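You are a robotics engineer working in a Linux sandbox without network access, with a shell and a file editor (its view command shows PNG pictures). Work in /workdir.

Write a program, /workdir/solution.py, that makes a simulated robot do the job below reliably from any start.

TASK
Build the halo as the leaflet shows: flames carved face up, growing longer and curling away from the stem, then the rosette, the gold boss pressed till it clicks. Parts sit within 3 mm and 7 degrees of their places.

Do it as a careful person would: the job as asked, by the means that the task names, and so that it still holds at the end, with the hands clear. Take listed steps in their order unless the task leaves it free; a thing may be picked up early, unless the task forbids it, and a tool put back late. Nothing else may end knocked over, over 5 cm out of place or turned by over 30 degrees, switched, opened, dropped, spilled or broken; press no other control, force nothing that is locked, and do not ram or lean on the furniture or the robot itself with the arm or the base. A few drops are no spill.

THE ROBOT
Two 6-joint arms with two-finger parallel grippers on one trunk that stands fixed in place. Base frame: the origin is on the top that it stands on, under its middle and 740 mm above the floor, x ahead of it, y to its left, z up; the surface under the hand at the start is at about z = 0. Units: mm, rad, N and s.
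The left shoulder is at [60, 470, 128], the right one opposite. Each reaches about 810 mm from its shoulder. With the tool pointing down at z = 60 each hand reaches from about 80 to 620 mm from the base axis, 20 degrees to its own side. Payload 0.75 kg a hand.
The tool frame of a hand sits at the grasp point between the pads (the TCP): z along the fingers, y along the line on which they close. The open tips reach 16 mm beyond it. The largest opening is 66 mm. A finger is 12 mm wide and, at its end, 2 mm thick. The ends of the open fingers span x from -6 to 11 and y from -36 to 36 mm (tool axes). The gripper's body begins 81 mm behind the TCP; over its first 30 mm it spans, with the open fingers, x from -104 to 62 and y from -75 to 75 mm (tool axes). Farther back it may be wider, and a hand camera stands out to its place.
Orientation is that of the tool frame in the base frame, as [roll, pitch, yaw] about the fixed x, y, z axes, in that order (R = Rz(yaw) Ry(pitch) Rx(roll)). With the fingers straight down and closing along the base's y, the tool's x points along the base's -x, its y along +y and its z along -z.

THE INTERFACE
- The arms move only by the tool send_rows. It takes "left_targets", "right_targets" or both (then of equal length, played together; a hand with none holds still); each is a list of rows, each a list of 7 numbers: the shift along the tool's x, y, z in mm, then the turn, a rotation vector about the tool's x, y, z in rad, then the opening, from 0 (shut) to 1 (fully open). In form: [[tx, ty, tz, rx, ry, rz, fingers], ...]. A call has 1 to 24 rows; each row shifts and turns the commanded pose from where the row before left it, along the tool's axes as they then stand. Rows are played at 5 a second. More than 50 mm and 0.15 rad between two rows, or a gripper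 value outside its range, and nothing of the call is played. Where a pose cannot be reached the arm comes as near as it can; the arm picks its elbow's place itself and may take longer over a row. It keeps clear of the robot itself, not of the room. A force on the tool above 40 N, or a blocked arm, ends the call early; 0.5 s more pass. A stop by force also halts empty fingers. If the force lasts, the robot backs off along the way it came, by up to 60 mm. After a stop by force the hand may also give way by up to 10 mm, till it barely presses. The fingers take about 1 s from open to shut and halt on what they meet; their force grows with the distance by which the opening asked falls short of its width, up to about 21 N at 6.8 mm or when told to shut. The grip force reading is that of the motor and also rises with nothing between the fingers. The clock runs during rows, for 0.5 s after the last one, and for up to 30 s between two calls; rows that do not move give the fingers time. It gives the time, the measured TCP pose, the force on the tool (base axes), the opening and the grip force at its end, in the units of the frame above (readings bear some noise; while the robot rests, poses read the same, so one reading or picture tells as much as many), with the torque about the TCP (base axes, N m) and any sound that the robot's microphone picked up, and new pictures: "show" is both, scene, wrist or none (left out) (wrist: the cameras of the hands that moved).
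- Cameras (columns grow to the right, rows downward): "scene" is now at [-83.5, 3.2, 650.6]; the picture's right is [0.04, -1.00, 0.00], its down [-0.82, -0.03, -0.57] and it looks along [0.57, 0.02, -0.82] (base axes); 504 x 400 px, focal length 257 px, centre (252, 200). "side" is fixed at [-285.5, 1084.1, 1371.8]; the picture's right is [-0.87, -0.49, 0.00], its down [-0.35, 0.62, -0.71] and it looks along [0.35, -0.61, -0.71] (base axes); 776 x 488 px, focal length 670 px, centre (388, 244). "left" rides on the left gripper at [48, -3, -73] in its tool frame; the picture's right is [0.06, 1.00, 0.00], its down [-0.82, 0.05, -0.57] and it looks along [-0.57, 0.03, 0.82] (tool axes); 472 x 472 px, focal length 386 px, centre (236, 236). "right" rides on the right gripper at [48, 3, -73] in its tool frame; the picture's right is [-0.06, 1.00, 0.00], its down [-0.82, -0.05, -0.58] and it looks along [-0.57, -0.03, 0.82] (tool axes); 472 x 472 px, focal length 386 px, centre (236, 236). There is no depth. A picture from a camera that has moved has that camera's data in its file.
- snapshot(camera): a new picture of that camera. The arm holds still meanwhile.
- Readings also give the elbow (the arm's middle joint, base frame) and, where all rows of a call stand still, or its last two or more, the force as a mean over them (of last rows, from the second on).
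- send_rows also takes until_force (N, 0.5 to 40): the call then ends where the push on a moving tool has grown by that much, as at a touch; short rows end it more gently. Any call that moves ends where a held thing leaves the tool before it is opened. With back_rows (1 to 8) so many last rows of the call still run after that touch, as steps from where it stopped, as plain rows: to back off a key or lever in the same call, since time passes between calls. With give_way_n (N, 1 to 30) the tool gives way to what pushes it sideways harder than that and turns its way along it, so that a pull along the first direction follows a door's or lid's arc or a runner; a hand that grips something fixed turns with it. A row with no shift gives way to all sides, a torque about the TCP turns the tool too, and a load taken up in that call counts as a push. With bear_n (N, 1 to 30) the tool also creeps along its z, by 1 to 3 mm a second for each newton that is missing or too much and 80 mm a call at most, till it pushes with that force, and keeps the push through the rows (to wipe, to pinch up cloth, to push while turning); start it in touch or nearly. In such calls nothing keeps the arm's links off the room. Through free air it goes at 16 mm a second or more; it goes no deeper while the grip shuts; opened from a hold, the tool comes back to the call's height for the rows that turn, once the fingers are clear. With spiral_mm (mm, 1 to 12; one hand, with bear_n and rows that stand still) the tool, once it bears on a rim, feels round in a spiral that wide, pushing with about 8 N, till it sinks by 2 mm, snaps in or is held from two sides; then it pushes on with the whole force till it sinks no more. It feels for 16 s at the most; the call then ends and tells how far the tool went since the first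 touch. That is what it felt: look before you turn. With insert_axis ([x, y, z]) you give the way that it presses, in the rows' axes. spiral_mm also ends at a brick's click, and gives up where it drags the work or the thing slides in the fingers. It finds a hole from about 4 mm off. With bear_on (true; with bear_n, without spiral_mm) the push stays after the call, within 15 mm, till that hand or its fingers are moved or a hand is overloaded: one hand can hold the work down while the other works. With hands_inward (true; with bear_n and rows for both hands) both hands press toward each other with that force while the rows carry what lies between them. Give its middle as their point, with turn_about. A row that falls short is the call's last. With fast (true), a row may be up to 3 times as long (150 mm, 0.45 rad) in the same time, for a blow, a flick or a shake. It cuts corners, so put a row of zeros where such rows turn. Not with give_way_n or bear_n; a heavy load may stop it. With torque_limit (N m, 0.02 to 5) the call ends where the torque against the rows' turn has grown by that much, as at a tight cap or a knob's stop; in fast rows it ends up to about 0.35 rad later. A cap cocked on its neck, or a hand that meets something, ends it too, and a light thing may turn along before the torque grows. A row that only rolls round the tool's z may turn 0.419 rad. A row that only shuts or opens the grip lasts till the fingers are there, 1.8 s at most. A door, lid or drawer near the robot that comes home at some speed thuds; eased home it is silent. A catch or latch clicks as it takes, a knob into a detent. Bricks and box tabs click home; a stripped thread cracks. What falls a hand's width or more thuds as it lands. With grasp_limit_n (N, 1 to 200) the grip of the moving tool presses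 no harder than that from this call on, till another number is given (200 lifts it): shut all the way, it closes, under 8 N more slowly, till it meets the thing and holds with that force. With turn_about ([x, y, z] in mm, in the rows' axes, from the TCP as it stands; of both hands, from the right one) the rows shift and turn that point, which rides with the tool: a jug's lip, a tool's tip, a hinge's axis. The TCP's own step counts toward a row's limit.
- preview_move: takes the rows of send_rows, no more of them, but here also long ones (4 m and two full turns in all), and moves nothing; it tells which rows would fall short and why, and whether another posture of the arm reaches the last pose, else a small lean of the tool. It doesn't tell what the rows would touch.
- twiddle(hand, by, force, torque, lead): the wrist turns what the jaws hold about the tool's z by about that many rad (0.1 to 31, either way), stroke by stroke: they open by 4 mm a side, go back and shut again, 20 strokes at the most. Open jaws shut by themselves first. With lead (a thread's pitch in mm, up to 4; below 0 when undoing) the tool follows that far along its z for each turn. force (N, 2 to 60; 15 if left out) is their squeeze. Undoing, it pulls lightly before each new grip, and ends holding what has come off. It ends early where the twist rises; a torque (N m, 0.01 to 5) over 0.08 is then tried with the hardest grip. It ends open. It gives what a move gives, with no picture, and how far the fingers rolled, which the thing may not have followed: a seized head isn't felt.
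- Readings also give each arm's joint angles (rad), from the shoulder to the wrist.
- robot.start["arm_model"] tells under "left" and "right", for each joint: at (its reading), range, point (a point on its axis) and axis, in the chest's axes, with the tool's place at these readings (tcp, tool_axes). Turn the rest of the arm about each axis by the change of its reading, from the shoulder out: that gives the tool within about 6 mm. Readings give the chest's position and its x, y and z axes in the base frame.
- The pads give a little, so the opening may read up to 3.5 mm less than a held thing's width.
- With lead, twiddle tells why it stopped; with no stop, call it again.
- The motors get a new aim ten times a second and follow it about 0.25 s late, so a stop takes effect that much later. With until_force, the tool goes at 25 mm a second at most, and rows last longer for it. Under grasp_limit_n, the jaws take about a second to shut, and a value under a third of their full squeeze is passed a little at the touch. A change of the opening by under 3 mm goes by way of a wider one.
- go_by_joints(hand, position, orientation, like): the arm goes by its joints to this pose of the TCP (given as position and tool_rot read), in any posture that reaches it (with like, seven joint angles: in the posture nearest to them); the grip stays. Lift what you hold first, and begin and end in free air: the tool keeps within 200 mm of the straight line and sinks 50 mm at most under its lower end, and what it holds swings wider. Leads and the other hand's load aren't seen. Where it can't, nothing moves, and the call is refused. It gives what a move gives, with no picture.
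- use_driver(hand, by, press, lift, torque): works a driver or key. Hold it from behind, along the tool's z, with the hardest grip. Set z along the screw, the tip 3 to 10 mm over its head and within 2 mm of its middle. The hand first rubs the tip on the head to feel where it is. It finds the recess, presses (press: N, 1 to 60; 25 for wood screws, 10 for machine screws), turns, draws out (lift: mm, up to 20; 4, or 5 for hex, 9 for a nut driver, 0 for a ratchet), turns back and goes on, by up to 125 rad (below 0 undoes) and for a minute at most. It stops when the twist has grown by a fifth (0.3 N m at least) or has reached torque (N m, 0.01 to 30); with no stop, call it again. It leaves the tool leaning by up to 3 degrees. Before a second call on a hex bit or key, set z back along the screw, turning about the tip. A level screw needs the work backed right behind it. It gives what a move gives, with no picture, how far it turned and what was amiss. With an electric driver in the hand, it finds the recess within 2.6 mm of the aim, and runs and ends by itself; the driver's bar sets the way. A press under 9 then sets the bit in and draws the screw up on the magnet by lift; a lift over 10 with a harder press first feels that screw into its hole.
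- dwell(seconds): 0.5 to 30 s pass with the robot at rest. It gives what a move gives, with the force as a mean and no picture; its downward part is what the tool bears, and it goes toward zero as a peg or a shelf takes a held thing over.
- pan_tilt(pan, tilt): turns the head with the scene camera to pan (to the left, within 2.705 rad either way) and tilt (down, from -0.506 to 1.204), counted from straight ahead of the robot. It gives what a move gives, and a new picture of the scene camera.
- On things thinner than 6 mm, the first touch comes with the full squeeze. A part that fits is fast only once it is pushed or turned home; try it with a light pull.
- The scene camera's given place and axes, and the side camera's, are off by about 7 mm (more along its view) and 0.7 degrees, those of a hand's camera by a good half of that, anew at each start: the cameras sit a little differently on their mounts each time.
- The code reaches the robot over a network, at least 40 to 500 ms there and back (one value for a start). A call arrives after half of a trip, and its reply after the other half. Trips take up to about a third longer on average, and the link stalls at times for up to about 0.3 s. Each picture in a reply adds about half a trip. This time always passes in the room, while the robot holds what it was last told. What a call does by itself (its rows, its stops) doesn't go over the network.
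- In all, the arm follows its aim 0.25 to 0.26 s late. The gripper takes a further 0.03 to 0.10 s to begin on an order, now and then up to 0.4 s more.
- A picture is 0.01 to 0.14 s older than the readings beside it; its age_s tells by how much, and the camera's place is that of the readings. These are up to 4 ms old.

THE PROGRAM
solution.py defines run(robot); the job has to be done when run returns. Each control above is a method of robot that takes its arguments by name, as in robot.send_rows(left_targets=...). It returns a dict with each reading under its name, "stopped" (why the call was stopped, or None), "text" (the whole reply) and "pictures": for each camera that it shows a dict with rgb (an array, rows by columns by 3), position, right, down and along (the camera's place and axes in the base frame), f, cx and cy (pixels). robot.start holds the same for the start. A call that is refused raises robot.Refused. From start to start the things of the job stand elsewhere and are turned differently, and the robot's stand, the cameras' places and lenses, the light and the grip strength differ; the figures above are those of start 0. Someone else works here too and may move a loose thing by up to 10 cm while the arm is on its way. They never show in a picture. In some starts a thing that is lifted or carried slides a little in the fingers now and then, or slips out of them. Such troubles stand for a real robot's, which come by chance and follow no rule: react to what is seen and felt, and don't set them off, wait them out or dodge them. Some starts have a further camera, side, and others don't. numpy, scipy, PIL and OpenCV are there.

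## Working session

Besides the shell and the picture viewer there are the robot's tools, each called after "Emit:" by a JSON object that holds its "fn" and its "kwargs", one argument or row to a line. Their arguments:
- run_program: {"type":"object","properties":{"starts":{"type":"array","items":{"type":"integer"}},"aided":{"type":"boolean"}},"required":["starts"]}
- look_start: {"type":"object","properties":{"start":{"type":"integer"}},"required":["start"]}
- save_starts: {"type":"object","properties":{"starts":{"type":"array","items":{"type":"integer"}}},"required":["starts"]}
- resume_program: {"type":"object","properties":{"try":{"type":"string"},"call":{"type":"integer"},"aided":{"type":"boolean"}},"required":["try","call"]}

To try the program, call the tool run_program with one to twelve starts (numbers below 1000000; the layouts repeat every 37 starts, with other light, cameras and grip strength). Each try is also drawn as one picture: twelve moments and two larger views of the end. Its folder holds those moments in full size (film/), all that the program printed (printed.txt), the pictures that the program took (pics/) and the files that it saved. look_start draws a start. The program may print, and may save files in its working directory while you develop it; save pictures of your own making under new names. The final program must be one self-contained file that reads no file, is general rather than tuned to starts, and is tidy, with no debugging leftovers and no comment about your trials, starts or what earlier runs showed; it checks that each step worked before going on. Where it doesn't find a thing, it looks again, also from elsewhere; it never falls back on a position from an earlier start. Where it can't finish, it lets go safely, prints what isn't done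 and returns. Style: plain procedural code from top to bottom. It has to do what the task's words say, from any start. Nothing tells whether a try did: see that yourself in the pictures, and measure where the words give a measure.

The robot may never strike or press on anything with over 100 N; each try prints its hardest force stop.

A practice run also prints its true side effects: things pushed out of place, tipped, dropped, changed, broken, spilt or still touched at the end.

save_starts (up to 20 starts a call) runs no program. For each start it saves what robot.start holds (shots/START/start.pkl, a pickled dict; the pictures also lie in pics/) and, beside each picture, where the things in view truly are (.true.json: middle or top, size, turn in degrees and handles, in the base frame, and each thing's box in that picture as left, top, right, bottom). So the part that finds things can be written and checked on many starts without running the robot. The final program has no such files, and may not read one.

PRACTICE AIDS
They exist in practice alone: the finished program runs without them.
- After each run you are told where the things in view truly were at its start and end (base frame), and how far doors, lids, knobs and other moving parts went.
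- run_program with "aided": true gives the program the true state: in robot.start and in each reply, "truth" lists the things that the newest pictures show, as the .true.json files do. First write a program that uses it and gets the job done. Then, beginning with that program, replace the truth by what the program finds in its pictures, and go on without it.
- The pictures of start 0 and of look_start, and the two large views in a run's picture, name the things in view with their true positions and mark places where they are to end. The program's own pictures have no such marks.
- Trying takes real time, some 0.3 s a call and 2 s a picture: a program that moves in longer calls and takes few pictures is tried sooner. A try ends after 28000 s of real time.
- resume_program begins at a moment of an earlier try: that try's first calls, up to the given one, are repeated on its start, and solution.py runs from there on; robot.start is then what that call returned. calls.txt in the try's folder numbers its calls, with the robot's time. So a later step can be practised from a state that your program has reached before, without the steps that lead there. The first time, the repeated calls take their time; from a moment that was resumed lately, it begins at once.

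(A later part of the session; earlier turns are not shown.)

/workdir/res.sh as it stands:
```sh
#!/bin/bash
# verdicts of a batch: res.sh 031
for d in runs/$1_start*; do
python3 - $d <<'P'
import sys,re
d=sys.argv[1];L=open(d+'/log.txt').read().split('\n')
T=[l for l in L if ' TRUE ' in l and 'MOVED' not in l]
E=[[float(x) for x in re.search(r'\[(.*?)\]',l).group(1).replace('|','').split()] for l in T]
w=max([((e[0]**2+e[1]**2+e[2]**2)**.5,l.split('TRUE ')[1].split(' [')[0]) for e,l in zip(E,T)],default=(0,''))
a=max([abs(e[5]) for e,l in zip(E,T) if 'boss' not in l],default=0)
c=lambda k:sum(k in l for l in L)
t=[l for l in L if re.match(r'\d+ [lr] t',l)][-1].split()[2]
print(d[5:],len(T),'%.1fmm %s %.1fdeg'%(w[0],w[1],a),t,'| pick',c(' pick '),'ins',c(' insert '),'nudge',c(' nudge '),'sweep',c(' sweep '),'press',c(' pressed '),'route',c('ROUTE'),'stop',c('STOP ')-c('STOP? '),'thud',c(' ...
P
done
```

Emit:
{"fn": "run_program", "kwargs": {
  "starts": [119,118,115,113,32,34,23,45,82,131,137,143],
  "aided": true
}}

```text
start 119: the program ran to its end; ended at 1773 s after 513 calls; force stops 0; side effects: none; picture: runs/041_start119/film.png
truly, at the start (base frame, mm): halo disc middle [174.0, -110.0, 19.0], turned -162.0 degrees; crown flame middle [549.0, -288.0, 8.0], turned -35.0 degrees; left long flame middle [421.0, 44.0, 8.0], turned 169.0 degrees; right long flame middle [326.0, -245.0, 8.0], turned -174.0 degrees; left medium flame middle [281.0, 125.0, 8.0], turned -25.0 degrees; right medium flame middle [375.0, -51.0, 8.0], turned -32.0 degrees; left short flame middle [234.0, -277.0, 8.0], turned 8.0 degrees; right short flame middle [386.0, 220.0, 8.0], turned -128.0 degrees; left tiny flame middle [509.0, 302.0, 8.0],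 turned -125.0 degrees; right tiny flame middle [263.0, -351.0, 8.0], turned -46.0 degrees; lotus rosette middle [431.0, -154.0, 7.0], turned 150.0 degrees; gold boss middle [189.0, 77.0, 9.0], turned -105.0 degrees; halo leaflet middle [616.0, -16.0, 133.0], turned -89.0 degrees
truly, at the end (base frame, mm): halo disc middle [218.0, -32.0, 19.0], turned 31.0 degrees; crown flame middle [154.0, 75.0, 8.0], turned 121.0 degrees; left long flame middle [122.0, 30.0, 8.0], turned 157.0 degrees; right long flame middle [209.0, 82.0, 8.0], turned 86.0 degrees; left medium flame middle [121.0, -27.0, 8.0], turned -167.0 degrees; right medium flame middle [259.0, 57.0, 8.0], turned 49.0 degrees; left short flame middle [152.0, -70.0, 8.0], turned -130.0 degrees; right short flame middle [283.0, 10.0, 8.0], turned 13.0 degrees; left tiny flame middle [198.0, -84.0, 8.0], turned -94.0 degrees; right tiny flame middle [274.0, -38.0, 8.0], turned -23.0 degrees; lotus rosette middle [205.0, -10.0, 23.0], turned 168.0 degrees; gold boss middle [205.0, -10.0, 38.0], turned -160.0 degrees; bud finial middle [240.0, 450.0, 21.0], turned -90.0 degrees; lantern roof middle [365.0, 545.0, 32.0], turned -90.0 degrees; battery candle middle [240.0, 650.0, 31.0], turned -90.0 degrees; lantern base middle [335.0, 790.0, 20.0], turned -90.0 degrees
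The left short flame did not go in this time.
The left short flame slipped out of the fingers.
The right short flame did not go in this time.
The right short flame slipped out of the fingers.
The right short flame face down slipped out of the fingers.
The right short flame did not go in this time.
The left tiny flame did not go in this time.
The left tiny flame did not go in this time.
The left tiny flame slipped out of the fingers.
The left tiny flame did not go in this time.
The halo is built and the boss has clicked.

start 118: the program ran to its end; ended at 1505 s after 411 calls; force stops 0; side effects: none; picture: runs/041_start118/film.png
truly, at the start (base frame, mm): halo disc middle [332.0, 51.0, 19.0], turned -87.0 degrees; crown flame middle [163.0, -38.0, 8.0], turned -141.0 degrees; left long flame middle [214.0, 286.0, 8.0], turned 171.0 degrees; right long flame middle [328.0, -159.0, 8.0], turned 101.0 degrees; left medium flame middle [455.0, 397.0, 8.0], turned -177.0 degrees; right medium flame middle [101.0, 71.0, 8.0], turned -69.0 degrees; left short flame middle [419.0, -357.0, 8.0], turned -171.0 degrees; right short flame middle [221.0, 392.0, 8.0], turned -165.0 degrees; left tiny flame middle [347.0, 217.0, 8.0], turned -47.0 degrees; right tiny flame middle [167.0, -189.0, 8.0], turned 166.0 degrees; lotus rosette middle [317.0, -307.0, 7.0], turned 11.0 degrees; gold boss middle [163.0, 114.0, 9.0], turned 92.0 degrees; halo leaflet middle [576.0, -44.0, 133.0], turned -91.0 degrees
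truly, at the end (base frame, mm): halo disc middle [227.0, 26.0, 19.0], turned 144.0 degrees; crown flame middle [153.0, -74.0, 8.0], turned -127.0 degrees; left long flame middle [206.0, -86.0, 8.0], turned -91.0 degrees; right long flame middle [125.0, -27.0, 8.0], turned -162.0 degrees; left medium flame middle [259.0, -66.0, 8.0], turned -55.0 degrees; right medium flame middle [129.0, 30.0, 8.0], turned 163.0 degrees; left short flame middle [287.0, -22.0, 8.0], turned -19.0 degrees; right short flame middle [164.0, 70.0, 8.0], turned 126.0 degrees; left tiny flame middle [283.0, 26.0, 8.0], turned 18.0 degrees; right tiny flame middle [211.0, 80.0, 8.0], turned 90.0 degrees; lotus rosette middle [211.0, 5.0, 23.0], turned 53.0 degrees; gold boss middle [211.0, 5.0, 38.0], turned 110.0 degrees; bud finial middle [240.0, 450.0, 21.0], turned -90.0 degrees; lantern roof middle [365.0, 545.0, 32.0], turned -90.0 degrees; battery candle middle [240.0, 650.0, 31.0], turned -90.0 degrees; lantern base middle [335.0, 790.0, 20.0], turned -90.0 degrees
The right tiny flame did not go in this time.
The halo is built and the boss has clicked.

start 115: the program ran to its end; ended at 1679 s after 476 calls; force stops 0; side effects: none; picture: runs/041_start115/film.png
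truly, at the start (base frame, mm): halo disc middle [273.0, 39.0, 19.0], turned -90.0 degrees; crown flame middle [383.0, -257.0, 8.0], turned 104.0 degrees; left long flame middle [343.0, 178.0, 8.0], turned 29.0 degrees; right long flame middle [286.0, -246.0, 8.0], turned 141.0 degrees; left medium flame middle [472.0, 390.0, 8.0], turned -12.0 degrees; right medium flame middle [243.0, 235.0, 8.0], turned 78.0 degrees; left short flame middle [69.0, -279.0, 8.0], turned -113.0 degrees; right short flame middle [393.0, 312.0, 8.0], turned 126.0 degrees; left tiny flame middle [157.0, 249.0, 8.0], turned -47.0 degrees; right tiny flame middle [266.0, -91.0, 8.0], turned -92.0 degrees; lotus rosette middle [193.0, -114.0, 7.0], turned 19.0 degrees; gold boss middle [133.0, 46.0, 9.0], turned -29.0 degrees; lantern roof middle [315.0, 545.0, 32.0], turned -90.0 degrees; bud finial middle [190.0, 450.0, 21.0], turned -90.0 degrees; battery candle middle [190.0, 650.0, 31.0], turned -90.0 degrees; lantern leaflet middle [569.0, 790.0, 133.0], turned -90.0 degrees
truly, at the end (base frame, mm): halo disc middle [176.0, -21.0, 19.0], turned -72.0 degrees; crown flame middle [294.0, 19.0, 8.0], turned 19.0 degrees; left long flame middle [257.0, 60.0, 8.0], turned 55.0 degrees; right long flame middle [289.0, -36.0, 8.0], turned -17.0 degrees; left medium flame middle [202.0, 74.0, 8.0], turned 91.0 degrees; right medium flame middle [253.0, -80.0, 8.0], turned -53.0 degrees; left short flame middle [154.0, 53.0, 8.0], turned 126.0 degrees; right short flame middle [202.0, -92.0, 8.0], turned -90.0 degrees; left tiny flame middle [130.0, 11.0, 8.0], turned 162.0 degrees; right tiny flame middle [158.0, -74.0, 8.0], turned -126.0 degrees; lotus rosette middle [200.0, -13.0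, 23.0], turned 63.0 degrees; gold boss middle [201.0, -12.0, 38.0], turned -100.0 degrees; lantern roof middle [315.0, 545.0, 32.0], turned -90.0 degrees; bud finial middle [190.0, 450.0, 21.0], turned -90.0 degrees; battery candle middle [190.0, 650.0, 31.0], turned -90.0 degrees; lantern base middle [285.0, 790.0, 20.0], turned -90.0 degrees
The left short flame did not go in this time.
The left short flame did not go in this time.
The halo is built and the boss has clicked.

start 113: the program ran to its end; ended at 1429 s after 415 calls; force stops 0; side effects: none; picture: runs/041_start113/film.png
truly, at the start (base frame, mm): halo disc middle [320.0, -10.0, 19.0], turned -85.0 degrees; crown flame middle [106.0, -60.0, 8.0], turned 179.0 degrees; left long flame middle [405.0, 261.0, 8.0], turned 172.0 degrees; right long flame middle [472.0, 8.0, 8.0], turned 69.0 degrees; left medium flame middle [220.0, 316.0, 8.0], turned 9.0 degrees; right medium flame middle [218.0, 228.0, 8.0], turned 138.0 degrees; left short flame middle [395.0, -211.0, 8.0], turned 66.0 degrees; right short flame middle [406.0, 125.0, 8.0], turned 106.0 degrees; left tiny flame middle [510.0, 355.0, 8.0], turned 43.0 degrees; right tiny flame middle [353.0, -134.0, 8.0], turned -78.0 degrees; lotus rosette middle [156.0, -250.0, 7.0], turned 150.0 degrees; gold boss middle [183.0, 84.0, 9.0], turned -152.0 degrees; halo leaflet middle [619.0, -10.0, 133.0], turned -90.0 degrees
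truly, at the end (base frame, mm): halo disc middle [186.0, -25.0, 19.0], turned -71.0 degrees; crown flame middle [303.0, 15.0, 8.0], turned 20.0 degrees; left long flame middle [266.0, 56.0, 8.0], turned 56.0 degrees; right long flame middle [299.0, -40.0, 8.0], turned -16.0 degrees; left medium flame middle [211.0, 69.0, 8.0], turned 91.0 degrees; right medium flame middle [263.0, -84.0, 8.0], turned -53.0 degrees; left short flame middle [163.0, 48.0, 8.0], turned 126.0 degrees; right short flame middle [213.0, -97.0, 8.0], turned -89.0 degrees; left tiny flame middle [139.0, 6.0, 8.0], turned 162.0 degrees; right tiny flame middle [168.0, -78.0, 8.0], turned -125.0 degrees; lotus rosette middle [211.0, -17.0, 23.0], turned 155.0 degrees; gold boss middle [210.0, -17.0, 38.0], turned 137.0 degrees; bud finial middle [240.0, 450.0, 21.0], turned -90.0 degrees; lantern roof middle [365.0, 545.0, 32.0], turned -90.0 degrees; battery candle middle [240.0, 650.0, 31.0], turned -90.0 degrees; lantern base middle [335.0, 790.0, 20.0], turned -90.0 degrees
The halo is built and the boss has clicked.

start 32: the program ran to its end; ended at 1352 s after 385 calls; force stops 0; side effects: none; picture: runs/041_start32/film.png
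truly, at the start (base frame, mm): halo disc middle [176.0, 41.0, 19.0], turned 162.0 degrees; crown flame middle [251.0, -396.0, 8.0], turned -47.0 degrees; left long flame middle [447.0, 248.0, 8.0], turned -139.0 degrees; right long flame middle [402.0, -196.0, 8.0], turned 3.0 degrees; left medium flame middle [439.0, -3.0, 8.0], turned -125.0 degrees; right medium flame middle [349.0, 14.0, 8.0], turned 174.0 degrees; left short flame middle [111.0, -197.0, 8.0], turned -55.0 degrees; right short flame middle [329.0, 239.0, 8.0], turned -43.0 degrees; left tiny flame middle [469.0, 380.0, 8.0], turned -85.0 degrees; right tiny flame middle [449.0, -94.0, 8.0], turned 9.0 degrees; lotus rosette middle [424.0, -380.0, 7.0], turned 52.0 degrees; gold boss middle [228.0, 342.0, 9.0], turned -54.0 degrees; halo leaflet middle [619.0, -10.0, 133.0], turned -90.0 degrees
truly, at the end (base frame, mm): halo disc middle [187.0, 3.0, 19.0], turned -42.0 degrees; crown flame middle [269.0, 96.0, 8.0], turned 49.0 degrees; left long flame middle [217.0, 113.0, 8.0], turned 85.0 degrees; right long flame middle [293.0, 46.0, 8.0], turned 12.0 degrees; left medium flame middle [162.0, 97.0, 8.0], turned 121.0 degrees; right medium flame middle [283.0, -10.0, 8.0], turned -24.0 degrees; left short flame middle [131.0, 56.0, 8.0], turned 156.0 degrees; right short flame middle [245.0, -46.0, 8.0], turned -60.0 degrees; left tiny flame middle [131.0, 8.0, 8.0], turned -167.0 degrees; right tiny flame middle [198.0, -52.0, 8.0], turned -95.0 degrees; lotus rosette middle [204.0, 23.0, 23.0], turned 93.0 degrees; gold boss middle [204.0, 23.0, 38.0], turned -83.0 degrees; bud finial middle [240.0, 450.0, 21.0], turned -90.0 degrees; lantern roof middle [365.0, 545.0, 32.0], turned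 -90.0 degrees; battery candle middle [240.0, 650.0, 31.0], turned -90.0 degrees; lantern base middle [335.0, 790.0, 20.0], turned -90.0 degrees
The halo is built and the boss has clicked.

start 34: the program ran to its end; ended at 1233 s after 341 calls; force stops 0; side effects: none; picture: runs/041_start34/film.png
truly, at the start (base frame, mm): halo disc middle [224.0, -45.0, 19.0], turned -105.0 degrees; crown flame middle [117.0, -320.0, 8.0], turned 85.0 degrees; left long flame middle [372.0, 121.0, 8.0], turned 159.0 degrees; right long flame middle [241.0, -349.0, 8.0], turned 155.0 degrees; left medium flame middle [149.0, 180.0, 8.0], turned -132.0 degrees; right medium flame middle [250.0, 118.0, 8.0], turned 87.0 degrees; left short flame middle [382.0, -256.0, 8.0], turned 91.0 degrees; right short flame middle [368.0, 230.0, 8.0], turned -91.0 degrees; left tiny flame middle [381.0, -16.0, 8.0], turned 101.0 degrees; right tiny flame middle [176.0, -230.0, 8.0], turned -167.0 degrees; lotus rosette middle [350.0, -469.0, 7.0], turned 60.0 degrees; gold boss middle [405.0, -127.0, 9.0], turned -13.0 degrees; halo leaflet middle [557.0, -99.0, 133.0], turned -93.0 degrees
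truly, at the end (base frame, mm): halo disc middle [206.0, -29.0, 19.0], turned 37.0 degrees; crown flame middle [132.0, 71.0, 8.0], turned 127.0 degrees; left long flame middle [104.0, 23.0, 8.0], turned 163.0 degrees; right long flame middle [186.0, 84.0, 8.0], turned 91.0 degrees; left medium flame middle [109.0, -34.0, 8.0], turned -160.0 degrees; right medium flame middle [239.0, 63.0, 8.0], turned 55.0 degrees; left short flame middle [143.0, -73.0, 8.0], turned -124.0 degrees; right short flame middle [266.0, 19.0, 8.0], turned 18.0 degrees; left tiny flame middle [191.0, -83.0, 8.0], turned -89.0 degrees; right tiny flame middle [262.0, -29.0, 8.0], turned -18.0 degrees; lotus rosette middle [190.0, -8.0, 23.0], turned 128.0 degrees; gold boss middle [191.0, -8.0, 38.0], turned 26.0 degrees; lantern roof middle [315.0, 495.0, 32.0], turned -90.0 degrees; bud finial middle [190.0, 400.0, 21.0], turned -90.0 degrees; battery candle middle [190.0, 600.0, 31.0], turned -90.0 degrees; lantern base middle [285.0, 740.0, 20.0], turned -90.0 degrees
The halo is built and the boss has clicked.

start 23: the program ran to its end; ended at 1449 s after 401 calls; force stops 0; side effects: none; picture: runs/041_start23/film.png
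truly, at the start (base frame, mm): halo disc middle [390.0, -55.0, 19.0], turned 9.0 degrees; crown flame middle [174.0, -81.0, 8.0], turned -158.0 degrees; left long flame middle [184.0, 96.0, 8.0], turned 0.0 degrees; right long flame middle [184.0, -3.0, 8.0], turned -4.0 degrees; left medium flame middle [295.0, 170.0, 8.0], turned -1.0 degrees; right medium flame middle [288.0, 88.0, 8.0], turned 13.0 degrees; left short flame middle [328.0, -350.0, 8.0], turned -119.0 degrees; right short flame middle [433.0, 277.0, 8.0], turned -49.0 degrees; left tiny flame middle [372.0, 383.0, 8.0], turned -91.0 degrees; right tiny flame middle [270.0, -159.0, 8.0], turned 98.0 degrees; lotus rosette middle [517.0, -371.0, 7.0], turned -33.0 degrees; gold boss middle [164.0, 263.0, 9.0], turned -78.0 degrees; halo leaflet middle [619.0, -10.0, 133.0], turned -90.0 degrees
truly, at the end (base frame, mm): halo disc middle [225.0, -19.0, 19.0], turned 36.0 degrees; crown flame middle [152.0, 82.0, 8.0], turned 126.0 degrees; left long flame middle [124.0, 35.0, 8.0], turned 161.0 degrees; right long flame middle [206.0, 94.0, 8.0], turned 90.0 degrees; left medium flame middle [127.0, -22.0, 8.0], turned -163.0 degrees; right medium flame middle [259.0, 73.0, 8.0], turned 55.0 degrees; left short flame middle [161.0, -61.0, 8.0], turned -127.0 degrees; right short flame middle [286.0, 28.0, 8.0], turned 18.0 degrees; left tiny flame middle [208.0, -72.0, 8.0], turned -90.0 degrees; right tiny flame middle [281.0, -20.0, 8.0], turned -18.0 degrees; lotus rosette middle [210.0, 3.0, 23.0], turned 36.0 degrees; gold boss middle [210.0, 2.0, 38.0], turned -107.0 degrees; bud finial middle [240.0, 450.0, 21.0], turned -90.0 degrees; lantern roof middle [365.0, 545.0, 32.0], turned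 -90.0 degrees; battery candle middle [240.0, 650.0, 31.0], turned -90.0 degrees; lantern base middle [335.0, 790.0, 20.0], turned -90.0 degrees
The left tiny flame did not go in this time.
The left tiny flame slipped out of the fingers.
The halo is built and the boss has clicked.

start 45: the program ran to its end; ended at 1563 s after 433 calls; force stops 0; side effects: none; picture: runs/041_start45/film.png
truly, at the start (base frame, mm): halo disc middle [174.0, -110.0, 19.0], turned -162.0 degrees; crown flame middle [549.0, -287.0, 8.0], turned -35.0 degrees; left long flame middle [421.0, 44.0, 8.0], turned 169.0 degrees; right long flame middle [326.0, -245.0, 8.0], turned -174.0 degrees; left medium flame middle [281.0, 125.0, 8.0], turned -25.0 degrees; right medium flame middle [375.0, -51.0, 8.0], turned -32.0 degrees; left short flame middle [235.0, -277.0, 8.0], turned 8.0 degrees; right short flame middle [386.0, 220.0, 8.0], turned -128.0 degrees; left tiny flame middle [509.0, 302.0, 8.0], turned -125.0 degrees; right tiny flame middle [263.0, -351.0, 8.0], turned -46.0 degrees; lotus rosette middle [431.0, -154.0, 7.0], turned 150.0 degrees; gold boss middle [189.0, 77.0, 9.0], turned -105.0 degrees; lantern roof middle [365.0, 545.0, 32.0], turned -90.0 degrees; bud finial middle [240.0, 450.0, 21.0], turned -90.0 degrees; battery candle middle [240.0, 650.0, 31.0], turned -90.0 degrees; lantern leaflet middle [618.0, 790.0, 133.0], turned -90.0 degrees
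truly, at the end (base frame, mm): halo disc middle [218.0, -26.0, 19.0], turned 31.0 degrees; crown flame middle [153.0, 80.0, 8.0], turned 122.0 degrees; left long flame middle [121.0, 35.0, 8.0], turned 158.0 degrees; right long flame middle [208.0, 88.0, 8.0], turned 85.0 degrees; left medium flame middle [121.0, -22.0, 8.0], turned -166.0 degrees; right medium flame middle [259.0, 62.0, 8.0], turned 49.0 degrees; left short flame middle [151.0, -64.0, 8.0], turned -130.0 degrees; right short flame middle [282.0, 16.0, 8.0], turned 12.0 degrees; left tiny flame middle [197.0, -78.0, 8.0], turned -94.0 degrees; right tiny flame middle [274.0, -32.0, 8.0], turned -24.0 degrees; lotus rosette middle [205.0, -4.0, 23.0], turned 167.0 degrees; gold boss middle [205.0, -4.0, 38.0], turned -171.0 degrees; bud finial middle [240.0, 450.0, 21.0], turned -90.0 degrees; lantern roof middle [365.0, 545.0, 32.0], turned -90.0 degrees; battery candle middle [240.0, 650.0, 31.0], turned -90.0 degrees; lantern base middle [335.0, 790.0, 20.0], turned -90.0 degrees
The crown flame did not go in this time.
The halo is built and the boss has clicked.

start 82: the program ran to its end; ended at 1371 s after 393 calls; force stops 0; side effects: none; picture: runs/041_start82/film.png
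truly, at the start (base frame, mm): halo disc middle [174.0, -110.0, 19.0], turned -162.0 degrees; crown flame middle [549.0, -287.0, 8.0], turned -35.0 degrees; left long flame middle [421.0, 44.0, 8.0], turned 169.0 degrees; right long flame middle [326.0, -245.0, 8.0], turned -174.0 degrees; left medium flame middle [281.0, 125.0, 8.0], turned -25.0 degrees; right medium flame middle [375.0, -51.0, 8.0], turned -32.0 degrees; left short flame middle [235.0, -277.0, 8.0], turned 8.0 degrees; right short flame middle [386.0, 220.0, 8.0], turned -128.0 degrees; left tiny flame middle [509.0, 302.0, 8.0], turned -125.0 degrees; right tiny flame middle [263.0, -351.0, 8.0], turned -46.0 degrees; lotus rosette middle [431.0, -154.0, 7.0], turned 150.0 degrees; gold boss middle [189.0, 77.0, 9.0], turned -105.0 degrees; lantern roof middle [365.0, 545.0, 32.0], turned -90.0 degrees; bud finial middle [240.0, 450.0, 21.0], turned -90.0 degrees; battery candle middle [240.0, 650.0, 31.0], turned -90.0 degrees; lantern base middle [335.0, 790.0, 20.0], turned -90.0 degrees
truly, at the end (base frame, mm): halo disc middle [207.0, -27.0, 19.0], turned 34.0 degrees; crown flame middle [139.0, 77.0, 8.0], turned 123.0 degrees; left long flame middle [109.0, 31.0, 8.0], turned 159.0 degrees; right long flame middle [193.0, 86.0, 8.0], turned 87.0 degrees; left medium flame middle [110.0, -26.0, 8.0], turned -165.0 degrees; right medium flame middle [245.0, 63.0, 8.0], turned 51.0 degrees; left short flame middle [142.0, -67.0, 8.0], turned -129.0 degrees; right short flame middle [270.0, 17.0, 8.0], turned 15.0 degrees; left tiny flame middle [188.0, -80.0, 8.0], turned -93.0 degrees; right tiny flame middle [263.0, -31.0, 8.0], turned -21.0 degrees; lotus rosette middle [193.0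, -5.0, 23.0], turned 168.0 degrees; gold boss middle [193.0, -5.0, 38.0], turned 178.0 degrees; bud finial middle [240.0, 450.0, 21.0], turned -90.0 degrees; lantern roof middle [365.0, 545.0, 32.0], turned -90.0 degrees; battery candle middle [240.0, 650.0, 31.0], turned -90.0 degrees; lantern base middle [335.0, 790.0, 20.0], turned -90.0 degrees
The halo is built and the boss has clicked.

start 131: the program ran to its end; ended at 1436 s after 402 calls; force stops 0; side effects: none; picture: runs/041_start131/film.png
truly, at the start (base frame, mm): halo disc middle [216.0, -131.0, 19.0], turned 1.0 degrees; crown flame middle [352.0, -446.0, 8.0], turned 122.0 degrees; left long flame middle [272.0, 91.0, 8.0], turned 121.0 degrees; right long flame middle [381.0, -179.0, 8.0], turned -91.0 degrees; left medium flame middle [354.0, 319.0, 8.0], turned 158.0 degrees; right medium flame middle [96.0, -8.0, 8.0], turned -95.0 degrees; left short flame middle [305.0, -293.0, 8.0], turned 128.0 degrees; right short flame middle [376.0, 188.0, 8.0], turned -155.0 degrees; left tiny flame middle [396.0, 103.0, 8.0], turned -125.0 degrees; right tiny flame middle [70.0, -268.0, 8.0], turned -158.0 degrees; lotus rosette middle [440.0, -295.0, 7.0], turned -76.0 degrees; gold boss middle [351.0, -79.0, 9.0], turned 89.0 degrees; lantern roof middle [365.0, 495.0, 32.0], turned -90.0 degrees; bud finial middle [240.0, 400.0, 21.0], turned -90.0 degrees; battery candle middle [240.0, 600.0, 31.0], turned -90.0 degrees; lantern base middle [335.0, 740.0, 20.0], turned -90.0 degrees
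truly, at the end (base frame, mm): halo disc middle [206.0, -36.0, 19.0], turned -2.0 degrees; crown flame middle [210.0, 89.0, 8.0], turned 89.0 degrees; left long flame middle [159.0, 69.0, 8.0], turned 123.0 degrees; right long flame middle [260.0, 66.0, 8.0], turned 53.0 degrees; left medium flame middle [127.0, 21.0, 8.0], turned 159.0 degrees; right medium flame middle [289.0, 17.0, 8.0], turned 17.0 degrees; left short flame middle [130.0, -31.0, 8.0], turned -165.0 degrees; right short flame middle [283.0, -35.0, 8.0], turned -19.0 degrees; left tiny flame middle [161.0, -68.0, 8.0], turned -128.0 degrees; right tiny flame middle [250.0, -70.0, 8.0], turned -56.0 degrees; lotus rosette middle [207.0, -10.0, 23.0], turned -45.0 degrees; gold boss middle [207.0, -10.0, 38.0], turned 77.0 degrees; lantern roof middle [365.0, 495.0, 32.0], turned -90.0 degrees; bud finial middle [240.0, 400.0, 21.0], turned -90.0 degrees; battery candle middle [240.0, 600.0, 31.0], turned -90.0 degrees; lantern base middle [335.0, 740.0, 20.0], turned -90.0 degrees
The halo is built and the boss has clicked.

start 137: the program ran to its end; ended at 1473 s after 395 calls; force stops 0; side effects: none; picture: runs/041_start137/film.png
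truly, at the start (base frame, mm): halo disc middle [254.0, -63.0, 19.0], turned -2.0 degrees; crown flame middle [95.0, -293.0, 8.0], turned 118.0 degrees; left long flame middle [400.0, 95.0, 8.0], turned -101.0 degrees; right long flame middle [90.0, 58.0, 8.0], turned 96.0 degrees; left medium flame middle [253.0, 295.0, 8.0], turned 53.0 degrees; right medium flame middle [234.0, 103.0, 8.0], turned 62.0 degrees; left short flame middle [378.0, -142.0, 8.0], turned 120.0 degrees; right short flame middle [163.0, 205.0, 8.0], turned 32.0 degrees; left tiny flame middle [378.0, 206.0, 8.0], turned -123.0 degrees; right tiny flame middle [187.0, -219.0, 8.0], turned 84.0 degrees; lotus rosette middle [415.0, -328.0, 7.0], turned 139.0 degrees; gold boss middle [299.0, 97.0, 9.0], turned -174.0 degrees; halo leaflet middle [559.0, 9.0, 133.0], turned -90.0 degrees
truly, at the end (base frame, mm): halo disc middle [202.0, -18.0, 19.0], turned -2.0 degrees; crown flame middle [205.0, 106.0, 8.0], turned 88.0 degrees; left long flame middle [154.0, 86.0, 8.0], turned 124.0 degrees; right long flame middle [255.0, 83.0, 8.0], turned 52.0 degrees; left medium flame middle [122.0, 38.0, 8.0], turned 161.0 degrees; right medium flame middle [284.0, 34.0, 8.0], turned 16.0 degrees; left short flame middle [125.0, -14.0, 8.0], turned -163.0 degrees; right short flame middle [278.0, -18.0, 8.0], turned -20.0 degrees; left tiny flame middle [156.0, -51.0, 8.0], turned -128.0 degrees; right tiny flame middle [245.0, -53.0, 8.0], turned -56.0 degrees; lotus rosette middle [202.0, 8.0, 23.0], turned 180.0 degrees; gold boss middle [202.0, 8.0, 38.0], turned 177.0 degrees; lantern roof middle [315.0, 545.0, 32.0], turned -90.0 degrees; bud finial middle [190.0, 450.0, 21.0], turned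 -90.0 degrees; battery candle middle [190.0, 650.0, 31.0], turned -90.0 degrees; lantern base middle [285.0, 790.0, 20.0], turned -90.0 degrees
The halo is built and the boss has clicked.

start 143: the program ran to its end; ended at 1329 s after 375 calls; force stops 0; side effects: none; picture: runs/041_start143/film.png
truly, at the start (base frame, mm): halo disc middle [176.0, 41.0, 19.0], turned 162.0 degrees; crown flame middle [251.0, -396.0, 8.0], turned -47.0 degrees; left long flame middle [447.0, 248.0, 8.0], turned -139.0 degrees; right long flame middle [402.0, -196.0, 8.0], turned 3.0 degrees; left medium flame middle [439.0, -3.0, 8.0], turned -125.0 degrees; right medium flame middle [349.0, 14.0, 8.0], turned 174.0 degrees; left short flame middle [111.0, -197.0, 8.0], turned -55.0 degrees; right short flame middle [329.0, 239.0, 8.0], turned -43.0 degrees; left tiny flame middle [469.0, 380.0, 8.0], turned -85.0 degrees; right tiny flame middle [449.0, -94.0, 8.0], turned 9.0 degrees; lotus rosette middle [424.0, -380.0, 7.0], turned 52.0 degrees; gold boss middle [228.0, 342.0, 9.0], turned -54.0 degrees; halo leaflet middle [619.0, -10.0, 133.0], turned -90.0 degrees
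truly, at the end (base frame, mm): halo disc middle [183.0, 0.0, 19.0], turned -41.0 degrees; crown flame middle [264.0, 94.0, 8.0], turned 50.0 degrees; left long flame middle [211.0, 111.0, 8.0], turned 85.0 degrees; right long flame middle [288.0, 45.0, 8.0], turned 13.0 degrees; left medium flame middle [157.0, 94.0, 8.0], turned 121.0 degrees; right medium flame middle [279.0, -12.0, 8.0], turned -23.0 degrees; left short flame middle [126.0, 52.0, 8.0], turned 157.0 degrees; right short flame middle [242.0, -48.0, 8.0], turned -59.0 degrees; left tiny flame middle [127.0, 4.0, 8.0], turned -167.0 degrees; right tiny flame middle [195.0, -55.0, 8.0], turned -95.0 degrees; lotus rosette middle [200.0, 20.0, 23.0], turned 94.0 degrees; gold boss middle [200.0, 20.0, 38.0], turned -98.0 degrees; bud finial middle [240.0, 450.0, 21.0], turned -90.0 degrees; lantern roof middle [365.0, 545.0, 32.0], turned -90.0 degrees; battery candle middle [240.0, 650.0, 31.0], turned -90.0 degrees; lantern base middle [335.0, 790.0, 20.0], turned -90.0 degrees
The halo is built and the boss has clicked.
```

```bash
cd /workdir && bash res.sh 041 | cut -c1-150; sed -i "s/03\[4-9\]/041/" /tmp/td.py && python3 /tmp/td.py; grep -h "   off\|insert" runs/041_start115/log.txt runs/041_start118/log.txt runs/041_start45/log.txt | grep -B1 -A2 " P .*skid \[ *-\?[0-9]\.[1-9]\|insert" | grep -v "^--" | grep -B2 "skid \[ *-\?[0-9]\.[1-9]" | cut -c1-140 | head -70
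```

```text
041_start113 11 1.1mm crown flame 1.0deg t1429 | pick 16 ins 11 nudge 0 sweep 0 press 6 route 0 stop -1 thud 0 pop 0 [] The halo is built and the boss
041_start115 11 1.5mm right long flame 1.0deg t1679 | pick 19 ins 16 nudge 0 sweep 0 press 5 route 0 stop -1 thud 0 pop 0 [] go in this time.
The halo is built and the boss has clicked.
041_start118 11 1.8mm left long flame 1.0deg t1504 | pick 17 ins 12 nudge 0 sweep 0 press 7 route 0 stop -1 thud 0 pop 0 [] go in this time.
The halo is built and the boss has clicked.
041_start119 11 1.0mm left short flame 2.0deg t1773 | pick 23 ins 18 nudge 3 sweep 2 press 2 route 0 stop 1 thud 0 pop 1 [] go in this time.
The halo is built and the boss has clicked.
041_start131 11 1.5mm right tiny flame 2.0deg t1436 | pick 17 ins 12 nudge 0 sweep 0 press 2 route 0 stop 0 thud 0 pop 0 [] The halo is built and the 
041_start137 11 1.7mm right long flame 2.0deg t1473 | pick 15 ins 13 nudge 0 sweep 0 press 4 route 0 stop -1 thud 0 pop 0 [] The halo is built and the
041_start143 11 1.4mm right long flame 1.0deg t1329 | pick 13 ins 12 nudge 0 sweep 0 press 4 route 0 stop -1 thud 0 pop 0 [] The halo is built and the
041_start23 11 1.1mm left short flame 1.0deg t1449 | pick 17 ins 12 nudge 0 sweep 2 press 0 route 0 stop 0 thud 0 pop 0 []  of the fingers.
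The halo is built and the boss has clicked.
041_start32 11 1.2mm right long flame 1.0deg t1352 | pick 13 ins 13 nudge 0 sweep 0 press 2 route 0 stop -1 thud 0 pop 0 [] The halo is built and the 
041_start34 11 1.1mm right medium flame 1.0deg t1233 | pick 13 ins 11 nudge 0 sweep 0 press 1 route 0 stop -1 thud 0 pop 0 [] The halo is built and th
041_start45 11 1.1mm right short flame 1.0deg t1563 | pick 15 ins 13 nudge 0 sweep 0 press 6 route 0 stop -1 thud 0 pop 0 [] go in this time.
The halo is built and the boss has clicked.
041_start82 11 1.9mm left long flame 1.0deg t1371 | pick 15 ins 12 nudge 0 sweep 1 press 2 route 0 stop -1 thud 0 pop 0 [] The halo is built and the b
119
first ok 0.9029126213592233 103 retry ok 0.875 16
0 0.5 9 ok 0.89 steps 7.9
0.5 1 27 ok 0.93 steps 10.3
1 1.5 32 ok 0.91 steps 8.8
1.5 2 26 ok 0.88 steps 10.2
2 3 21 ok 0.86 steps 11.0
3 9 4 ok 1.00 steps 11.8
11 slope 0.30265848670756645 rms before 1.3283619441046384 after .7 1.4038486061861903 after .5 1.2651805476618023
[(1, 98), (2, 9), (3, 1)]
[(('041_start115', 'left short flame'), 3)]
   off 1 L [2.4 0.5 21.7 | 0.4 -0.5 0.1] out 1.7 bias [-1.5 -1.1 -3.4] skid [-0. -0.  0.] grasp [2.0 -0.4 0.6 | -0.2 0.9 -0.6]
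   off 2 L [0.7 0.6 21.6 | 0.3 -0.1 -0.0] out 0.9 bias [-1.7 -1.5 -4.6] skid [-0. -0.  0.] grasp [2.0 -0.4 0.6 | -0.2 0.9 -0.6]
   off 3 P [1.1 -0.5 14.2 | 0.2 -0.6 -0.1] out 0.2 bias [-1.7 -1.5 -4.6] skid [-0.4 -1.2  0. ] grasp [2.0 -0.5 0.6 | -0.1 0.7 -0.4]
   off 4 P [0.2 -0.0 13.4 | 0.2 -0.3 0.2] out 0.1 bias [-1.7 -1.5 -4.6] skid [-0.4 -1.2  0. ] grasp [2.0 -0.5 0.6 | -0.1 0.6 -0.5]
   off 5 P [0.0 -0.1 10.5 | 0.3 -0.6 -0.1] out -0.1 bias [-1.7 -1.5 -4.6] skid [-0.4 -1.2  0. ] grasp [2.0 -0.5 0.5 | 0.0 0.5 -0.5]
   off 6 P [0.2 -0.1 5.8 | -0.3 -0.2 0.3] out 0.1 bias [-1.7 -1.5 -4.6] skid [-0.4 -1.2  0. ] grasp [2.1 -0.5 0.5 | -0.2 0.4 -0.5]
   off 7 P [0.3 0.0 0.7 | 0.3 -0.1 -0.2] out 0.2 bias [-1.7 -1.5 -4.6] skid [-0.4 -1.2  0. ] grasp [2.0 -0.5 0.5 | -0.1 0.5 -0.5]
--
## 276 insert left short flame right
   off 0 L [-0.7 -0.1 20.0 | -0.1 0.1 -0.1] out -0.3 bias [-0.3  0.2 -0.5] skid [ 0. -0.  0.] grasp [0.5 -0.2 -0.9 | 1.6 4.5 -0.1]
   off 1 P [-0.3 0.0 16.1 | -1.0 -1.7 -0.1] out -0.2 bias [-0.3  0.2 -0.5] skid [ 1.3 -0.3  0. ] grasp [0.6 -0.2 -1.1 | 0.9 3.3 -0.1]
   off 2 P [-1.1 1.2 17.5 | -0.3 -0.5 -0.3] out -1.6 bias [-0.1  1.  -2.6] skid [ 1.3 -0.3  0. ] grasp [0.6 -0.2 -1.1 | 0.9 3.4 -0.1]
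   off 3 L [2.7 -1.1 20.7 | -0.4 -0.5 0.3] out 2.5 bias [ 0.3 -0.4 -3.5] skid [ 0. -0.  0.] grasp [0.6 -0.2 -1.1 | 0.9 3.4 -0.1]
   off 4 L [1.0 -0.6 20.0 | -0.3 -0.1 0.0] out 1.1 bias [ 0.3 -1.  -4. ] skid [ 0. -0.  0.] grasp [0.6 -0.2 -1.1 | 0.9 3.4 -0.1]
   off 5 P [-1.6 1.5 13.8 | 0.3 -0.6 0.4] out -2.2 bias [ 0.3 -1.  -4. ] skid [ 1.4 -0.4  0. ] grasp [0.6 -0.2 -1.2 | 1.3 3.1 0.1]
   off 6 P [-0.9 1.0 13.8 | -0.6 0.4 -0.3] out -1.4 bias [ 0.4 -0.5 -4. ] skid [ 1.4 -0.4  0. ] grasp [0.6 -0.1 -1.0 | 0.9 4.0 -0.1]
   off 7 P [0.1 0.8 13.9 | 0.5 7.8 -0.6] out -0.5 bias [ 0.7 -0.4 -4. ] skid [ 1.4 -0.4  0. ] grasp [0.1 -0.2 0.6 | 1.5 12.3 -0.1]
   off 8 P [1.3 1.1 14.8 | -0.3 15.5 -1.7] out -0.2 bias [ 1.2 -0.5 -4. ] skid [ 1.4 -0.4  0. ] grasp [-0.1 -0.1 3.8 | 1.1 28.1 -0.9]
--
## 302 insert left short flame right
   off 0 L [0.1 0.7 20.2 | -0.2 -0.2 -0.2] out -0.5 bias [ 0.3  0.2 -0.6] skid [ 0. -0.  0.] grasp [1.0 -0.5 -0.2 | -0.3 1.4 -0.0]
   off 1 P [-0.2 -0.8 17.3 | -0.2 -1.0 0.1] out 0.5 bias [-0.1 -0.  -2.2] skid [ 1.2 -1.9  0. ] grasp [1.1 -0.6 -0.3 | -0.2 0.7 0.1]
   off 2 P [-0.1 -0.1 17.3 | -0.3 0.1 -0.1] out 0.0 bias [-0.2  0.  -3.9] skid [ 1.2 -1.9  0. ] grasp [1.1 -0.6 -0.3 | -0.2 0.8 0.1]
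   off 3 P [1.3 -1.0 16.7 | -0.3 -0.4 -0.1] out 1.5 bias [-0.2  0.  -3.9] skid [ 1.2 -1.9  0. ] grasp [1.1 -0.6 -0.4 | -0.1 0.5 0.1]
   off 4 P [0.3 -1.0 15.1 | -0.5 0.0 0.1] out 1.0 bias [-0.4 -0.3 -3.9] skid [ 1.2 -1.9  0. ] grasp [1.1 -0.6 -0.3 | -0.2 0.7 0.1]
   off 5 P [1.5 -0.2 14.2 | -0.2 -0.5 0.1] out 1.0 bias [-0.1 -0.8 -3.9] skid [ 1.2 -1.9  0. ] grasp [1.1 -0.6 -0.4 | -0.1 0.5 0.2]
   off 6 P [1.7 -0.5 13.5 | -0.5 -0.1 -0.4] out 1.4 bias [ 0.1 -1.3 -3.9] skid [ 1.2 -1.9  0. ] grasp [1.1 -0.5 -0.4 | -0.2 0.6 0.1]
   off 7 P [0.3 -0.2 8.9 | -0.4 -0.1 -0.2] out 0.3 bias [ 0.1 -1.3 -3.9] skid [ 1.2 -1.9  0. ] grasp [1.1 -0.6 -0.4 | -0.4 0.6 0.2]
   off 8 P [0.9 -0.0 6.5 | -0.5 -0.4 0.1] out 0.6 bias [ 0.1 -1.3 -3.9] skid [ 1.2 -1.9  0. ] grasp [1.1 -0.6 -0.4 | -0.4 0.6 0.2]
   off 9 P [0.5 -0.2 4.5 | -0.7 -0.5 -0.1] out 0.4 bias [ 0.1 -1.3 -3.9] skid [ 1.2 -1.9  0. ] grasp [1.1 -0.6 -0.4 | -0.4 0.5 0.2]
   off 10 P [0.6 -0.2 1.5 | -0.2 -0.6 -0.5] out 0.5 bias [ 0.1 -1.3 -3.9] skid [ 1.2 -1.9  0. ] grasp [1.1 -0.6 -0.4 | -0.4 0.4 0.2]
   off 11 P [0.5 -0.4 -0.5 | -0.5 -0.4 -0.2] out 0.6 bias [ 0.1 -1.3 -3.9] skid [ 1.2 -1.9  0. ] grasp [1.1 -0.6 -0.4 | -0.4 0.3 0.2]
--
   off 1 P [-2.0 2.1 16.6 | 0.5 0.6 -0.0] out 2.8 bias [-0.1 -0.1 -1.5] skid [0. 0. 0.] grasp [-1.5 -0.9 0.5 | -0.3 1.0 3.3]
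   off 2 L [-0.7 0.6 18.0 | -0.0 0.2 -0.4] out 0.9 bias [-0.3  0.3 -1.6] skid [0. 0. 0.] grasp [-1.5 -0.9 0.5 | -0.2 1.2 3.2]
   off 3 P [0.3 0.2 14.1 | 0.2 -0.1 0.4] out 0.0 bias [-0.3  0.3 -1.6] skid [ 0.8 -1.8  0. ] grasp [-1.5 -0.9 0.5 | -0.3 1.2 3.2]
   off 4 P [0.1 -0.1 12.3 | 0.2 0.1 0.2] out -0.1 bias [-0.3  0.3 -1.6] skid [ 0.8 -1.8  0. ] grasp [-1.5 -0.9 0.5 | -0.4 1.3 3.2]
   off 5 P [-0.0 0.0 11.0 | 0.5 0.5 -0.1] out 0.0 bias [-0.3  0.3 -1.6] skid [ 0.8 -1.8  0. ] grasp [-1.5 -0.9 0.6 | -0.4 1.6 3.2]
   off 6 P [0.3 0.1 8.2 | 0.5 0.1 -0.1] out -0.1 bias [-0.3  0.3 -1.6] skid [ 0.8 -1.8  0. ] grasp [-1.5 -0.9 0.6 | -0.4 1.5 3.2]
   off 7 P [0.2 0.1 6.6 | 0.4 0.1 -0.0] out 0.0 bias [-0.3  0.3 -1.6] skid [ 0.8 -1.8  0. ] grasp [-1.5 -0.9 0.6 | -0.4 1.4 3.2]
   off 8 P [0.3 0.3 5.2 | 0.6 0.3 -0.3] out 0.1 bias [-0.3  0.3 -1.6] skid [ 0.8 -1.8  0. ] grasp [-1.5 -0.9 0.6 | -0.4 1.6 3.2]
   off 9 P [-0.1 -0.3 3.8 | 0.5 0.7 0.0] out -0.1 bias [-0.3  0.3 -1.6] skid [ 0.8 -1.8  0. ] grasp [-1.5 -0.9 0.6 | -0.3 2.0 3.3]
   off 10 P [0.1 -0.4 2.7 | 0.6 0.4 -0.0] out -0.4 bias [-0.3  0.3 -1.6] skid [ 0.8 -1.8  0. ] grasp [-1.5 -0.9 0.7 | -0.3 2.1 3.3]
   off 11 P [-0.1 0.1 2.2 | 0.6 0.3 0.1] out 0.2 bias [-0.3  0.3 -1.6] skid [ 0.8 -1.8  0. ] grasp [-1.5 -1.0 0.7 | -0.3 2.2 3.3]
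   off 12 P [-0.1 0.2 1.9 | 0.5 0.3 0.2] out 0.2 bias [-0.3  0.3 -1.6] skid [ 0.8 -1.8  0. ] grasp [-1.5 -0.9 0.7 | -0.3 2.1 3.3]
--
   off 1 L [-0.4 0.2 21.3 | -0.1 0.4 -0.2] out 0.3 bias [-0.1 -1.3 -2.7] skid [0. 0. 0.] grasp [1.6 -0.3 -0.1 | 0.4 1.7 0.1]
   off 5 L [1.4 -0.5 18.1 | 0.2 -0.1 -0.1] out -1.2 bias [-1.1  0.6 -2. ] skid [0. 0. 0.] grasp [1.4 -0.3 0.2 | 0.4 4.1 0.1]
   off 6 P [0.2 0.3 15.3 | -0.0 0.3 -0.1] out -0.3 bias [-1.1  0.6 -2. ] skid [1.5 1.1 0. ] grasp [1.4 -0.3 0.2 | 0.3 4.1 0.1]
   off 7 P [0.8 0.1 14.5 | 0.0 0.0 -0.0] out -0.8 bias [-0.9  0.9 -2. ] skid [1.5 1.1 0. ] grasp [1.4 -0.3 0.2 | 0.3 4.1 0.1]
   off 8 P [0.3 0.2 13.6 | -0.0 0.5 -0.3] out -0.3 bias [-0.9  1.  -2. ] skid [1.5 1.1 0. ] grasp [1.4 -0.3 0.3 | 0.4 4.5 0.0]
   off 9 P [0.4 0.0 12.3 | -0.1 0.3 -0.4] out -0.4 bias [-0.9  1.  -2. ] skid [1.5 1.1 0. ] grasp [1.4 -0.3 0.3 | 0.3 4.5 0.0]
   off 10 P [0.7 -0.0 9.9 | 0.1 0.1 -0.2] out -0.6 bias [-0.9  1.  -2. ] skid [1.5 1.1 0. ] grasp [1.4 -0.3 0.3 | 0.4 4.4 0.0]
   off 11 P [-0.7 -0.9 8.1 | -0.1 0.5 -0.3] out 1.0 bias [-0.9  1.  -2. ] skid [1.5 1.1 0. ] grasp [1.4 -0.3 0.3 | 0.4 4.5 -0.0]
   off 12 P [-0.2 -0.2 6.6 | -0.1 0.4 -0.1] out 0.2 bias [-0.9  1.  -2. ] skid [1.5 1.1 0. ] grasp [1.4 -0.3 0.3 | 0.4 4.6 0.0]
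   off 13 P [-0.1 -0.4 5.4 | -0.1 0.4 0.0] out 0.2 bias [-0.9  1.  -2. ] skid [1.5 1.1 0. ] grasp [1.4 -0.3 0.3 | 0.4 4.7 -0.0]
   off 14 P [-0.1 -0.4 3.7 | -0.2 0.1 0.1] out 0.3 bias [-0.9  1.  -2. ] skid [1.5 1.1 0. ] grasp [1.4 -0.3 0.3 | 0.4 4.4 -0.0]
   off 15 P [-0.8 -1.1 2.6 | -0.4 -0.5 -0.4] out 1.1 bias [-0.9  1.  -2. ] skid [1.5 1.1 0. ] grasp [1.5 -0.3 0.1 | 0.4 3.5 -0.2]
   off 16 P [-1.3 -1.2 1.7 | -0.3 -0.9 -0.9] out 1.6 bias [-0.9  1.  -2. ] skid [1.5 1.1 0. ] grasp [1.6 -0.3 -0.1 | 0.4 2.1 -0.4]
   off 17 P [-1.5 -1.0 1.6 | 0.0 0.4 -0.6] out 1.7 bias [-0.9  1.  -2. ] skid [1.5 1.1 0. ] grasp [1.6 -0.3 -0.1 | 0.5 2.1 -0.4]
   off 18 P [-1.1 -0.2 1.5 | -0.1 0.5 -0.4] out 1.1 bias [-0.9  1.  -2. ] skid [1.5 1.1 0. ] grasp [1.6 -0.3 -0.1 | 0.5 2.1 -0.4]
--
   off 1 P [-0.3 0.3 9.6 | -0.2 -0.5 0.6] out -0.4 bias [-0.3  0.5 -1.2] skid [0. 0. 0.] grasp [2.0 -0.6 -0.6 | 0.1 -0.2 1.4]
   off 3 L [0.6 0.3 10.1 | -0.6 -0.6 2.2] out 0.6 bias [-0.8 -0.2 -1.5] skid [0. 0. 0.] grasp [1.7 -0.7 -0.0 | -0.5 -0.5 1.5]
   off 4 P [-0.5 -1.4 8.8 | -0.5 -0.4 1.4] out -0.4 bias [-0.8 -0.2 -1.5] skid [0.1 0.3 0. ] grasp [1.2 -1.1 0.2 | -0.9 -0.6 3.6]
   off 5 P [0.2 1.8 7.2 | 0.3 -0.4 -0.8] out 0.1 bias [-1.5 -0.3 -1.5] skid [0.1 0.3 0. ] grasp [0.9 -0.3 0.6 | -0.8 -0.5 3.4]
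   off 6 P [-0.7 -0.9 7.0 | 0.1 -0.0 -1.7] out -0.6 bias [-1.1 -0.4 -1.5] skid [0.1 0.3 0. ] grasp [0.7 -0.7 0.9 | -0.8 -0.4 2.2]
   off 7 P [-0.4 -1.1 6.2 | 0.7 0.5 -11.4] out -0.4 bias [-1.1 -0.4 -1.5] skid [0.1 0.3 0. ] grasp [0.5 -1.0 1.0 | -0.2 0.2 -8.5]
   off 8 P [-0.1 -0.1 3.3 | 0.2 -0.1 -1.2] out -0.1 bias [-1.1 -0.4 -1.5] skid [0.1 0.3 0. ] grasp [0.2 -0.9 1.8 | -0.1 0.2 -9.1]
   off 9 P [0.3 1.0 -0.3 | -0.1 -0.6 0.7] out 0.2 bias [-1.1 -0.4 -1.5] skid [0.1 0.3 0. ] grasp [0.9 0.1 -0.1 | -0.1 -0.0 -7.8]
```

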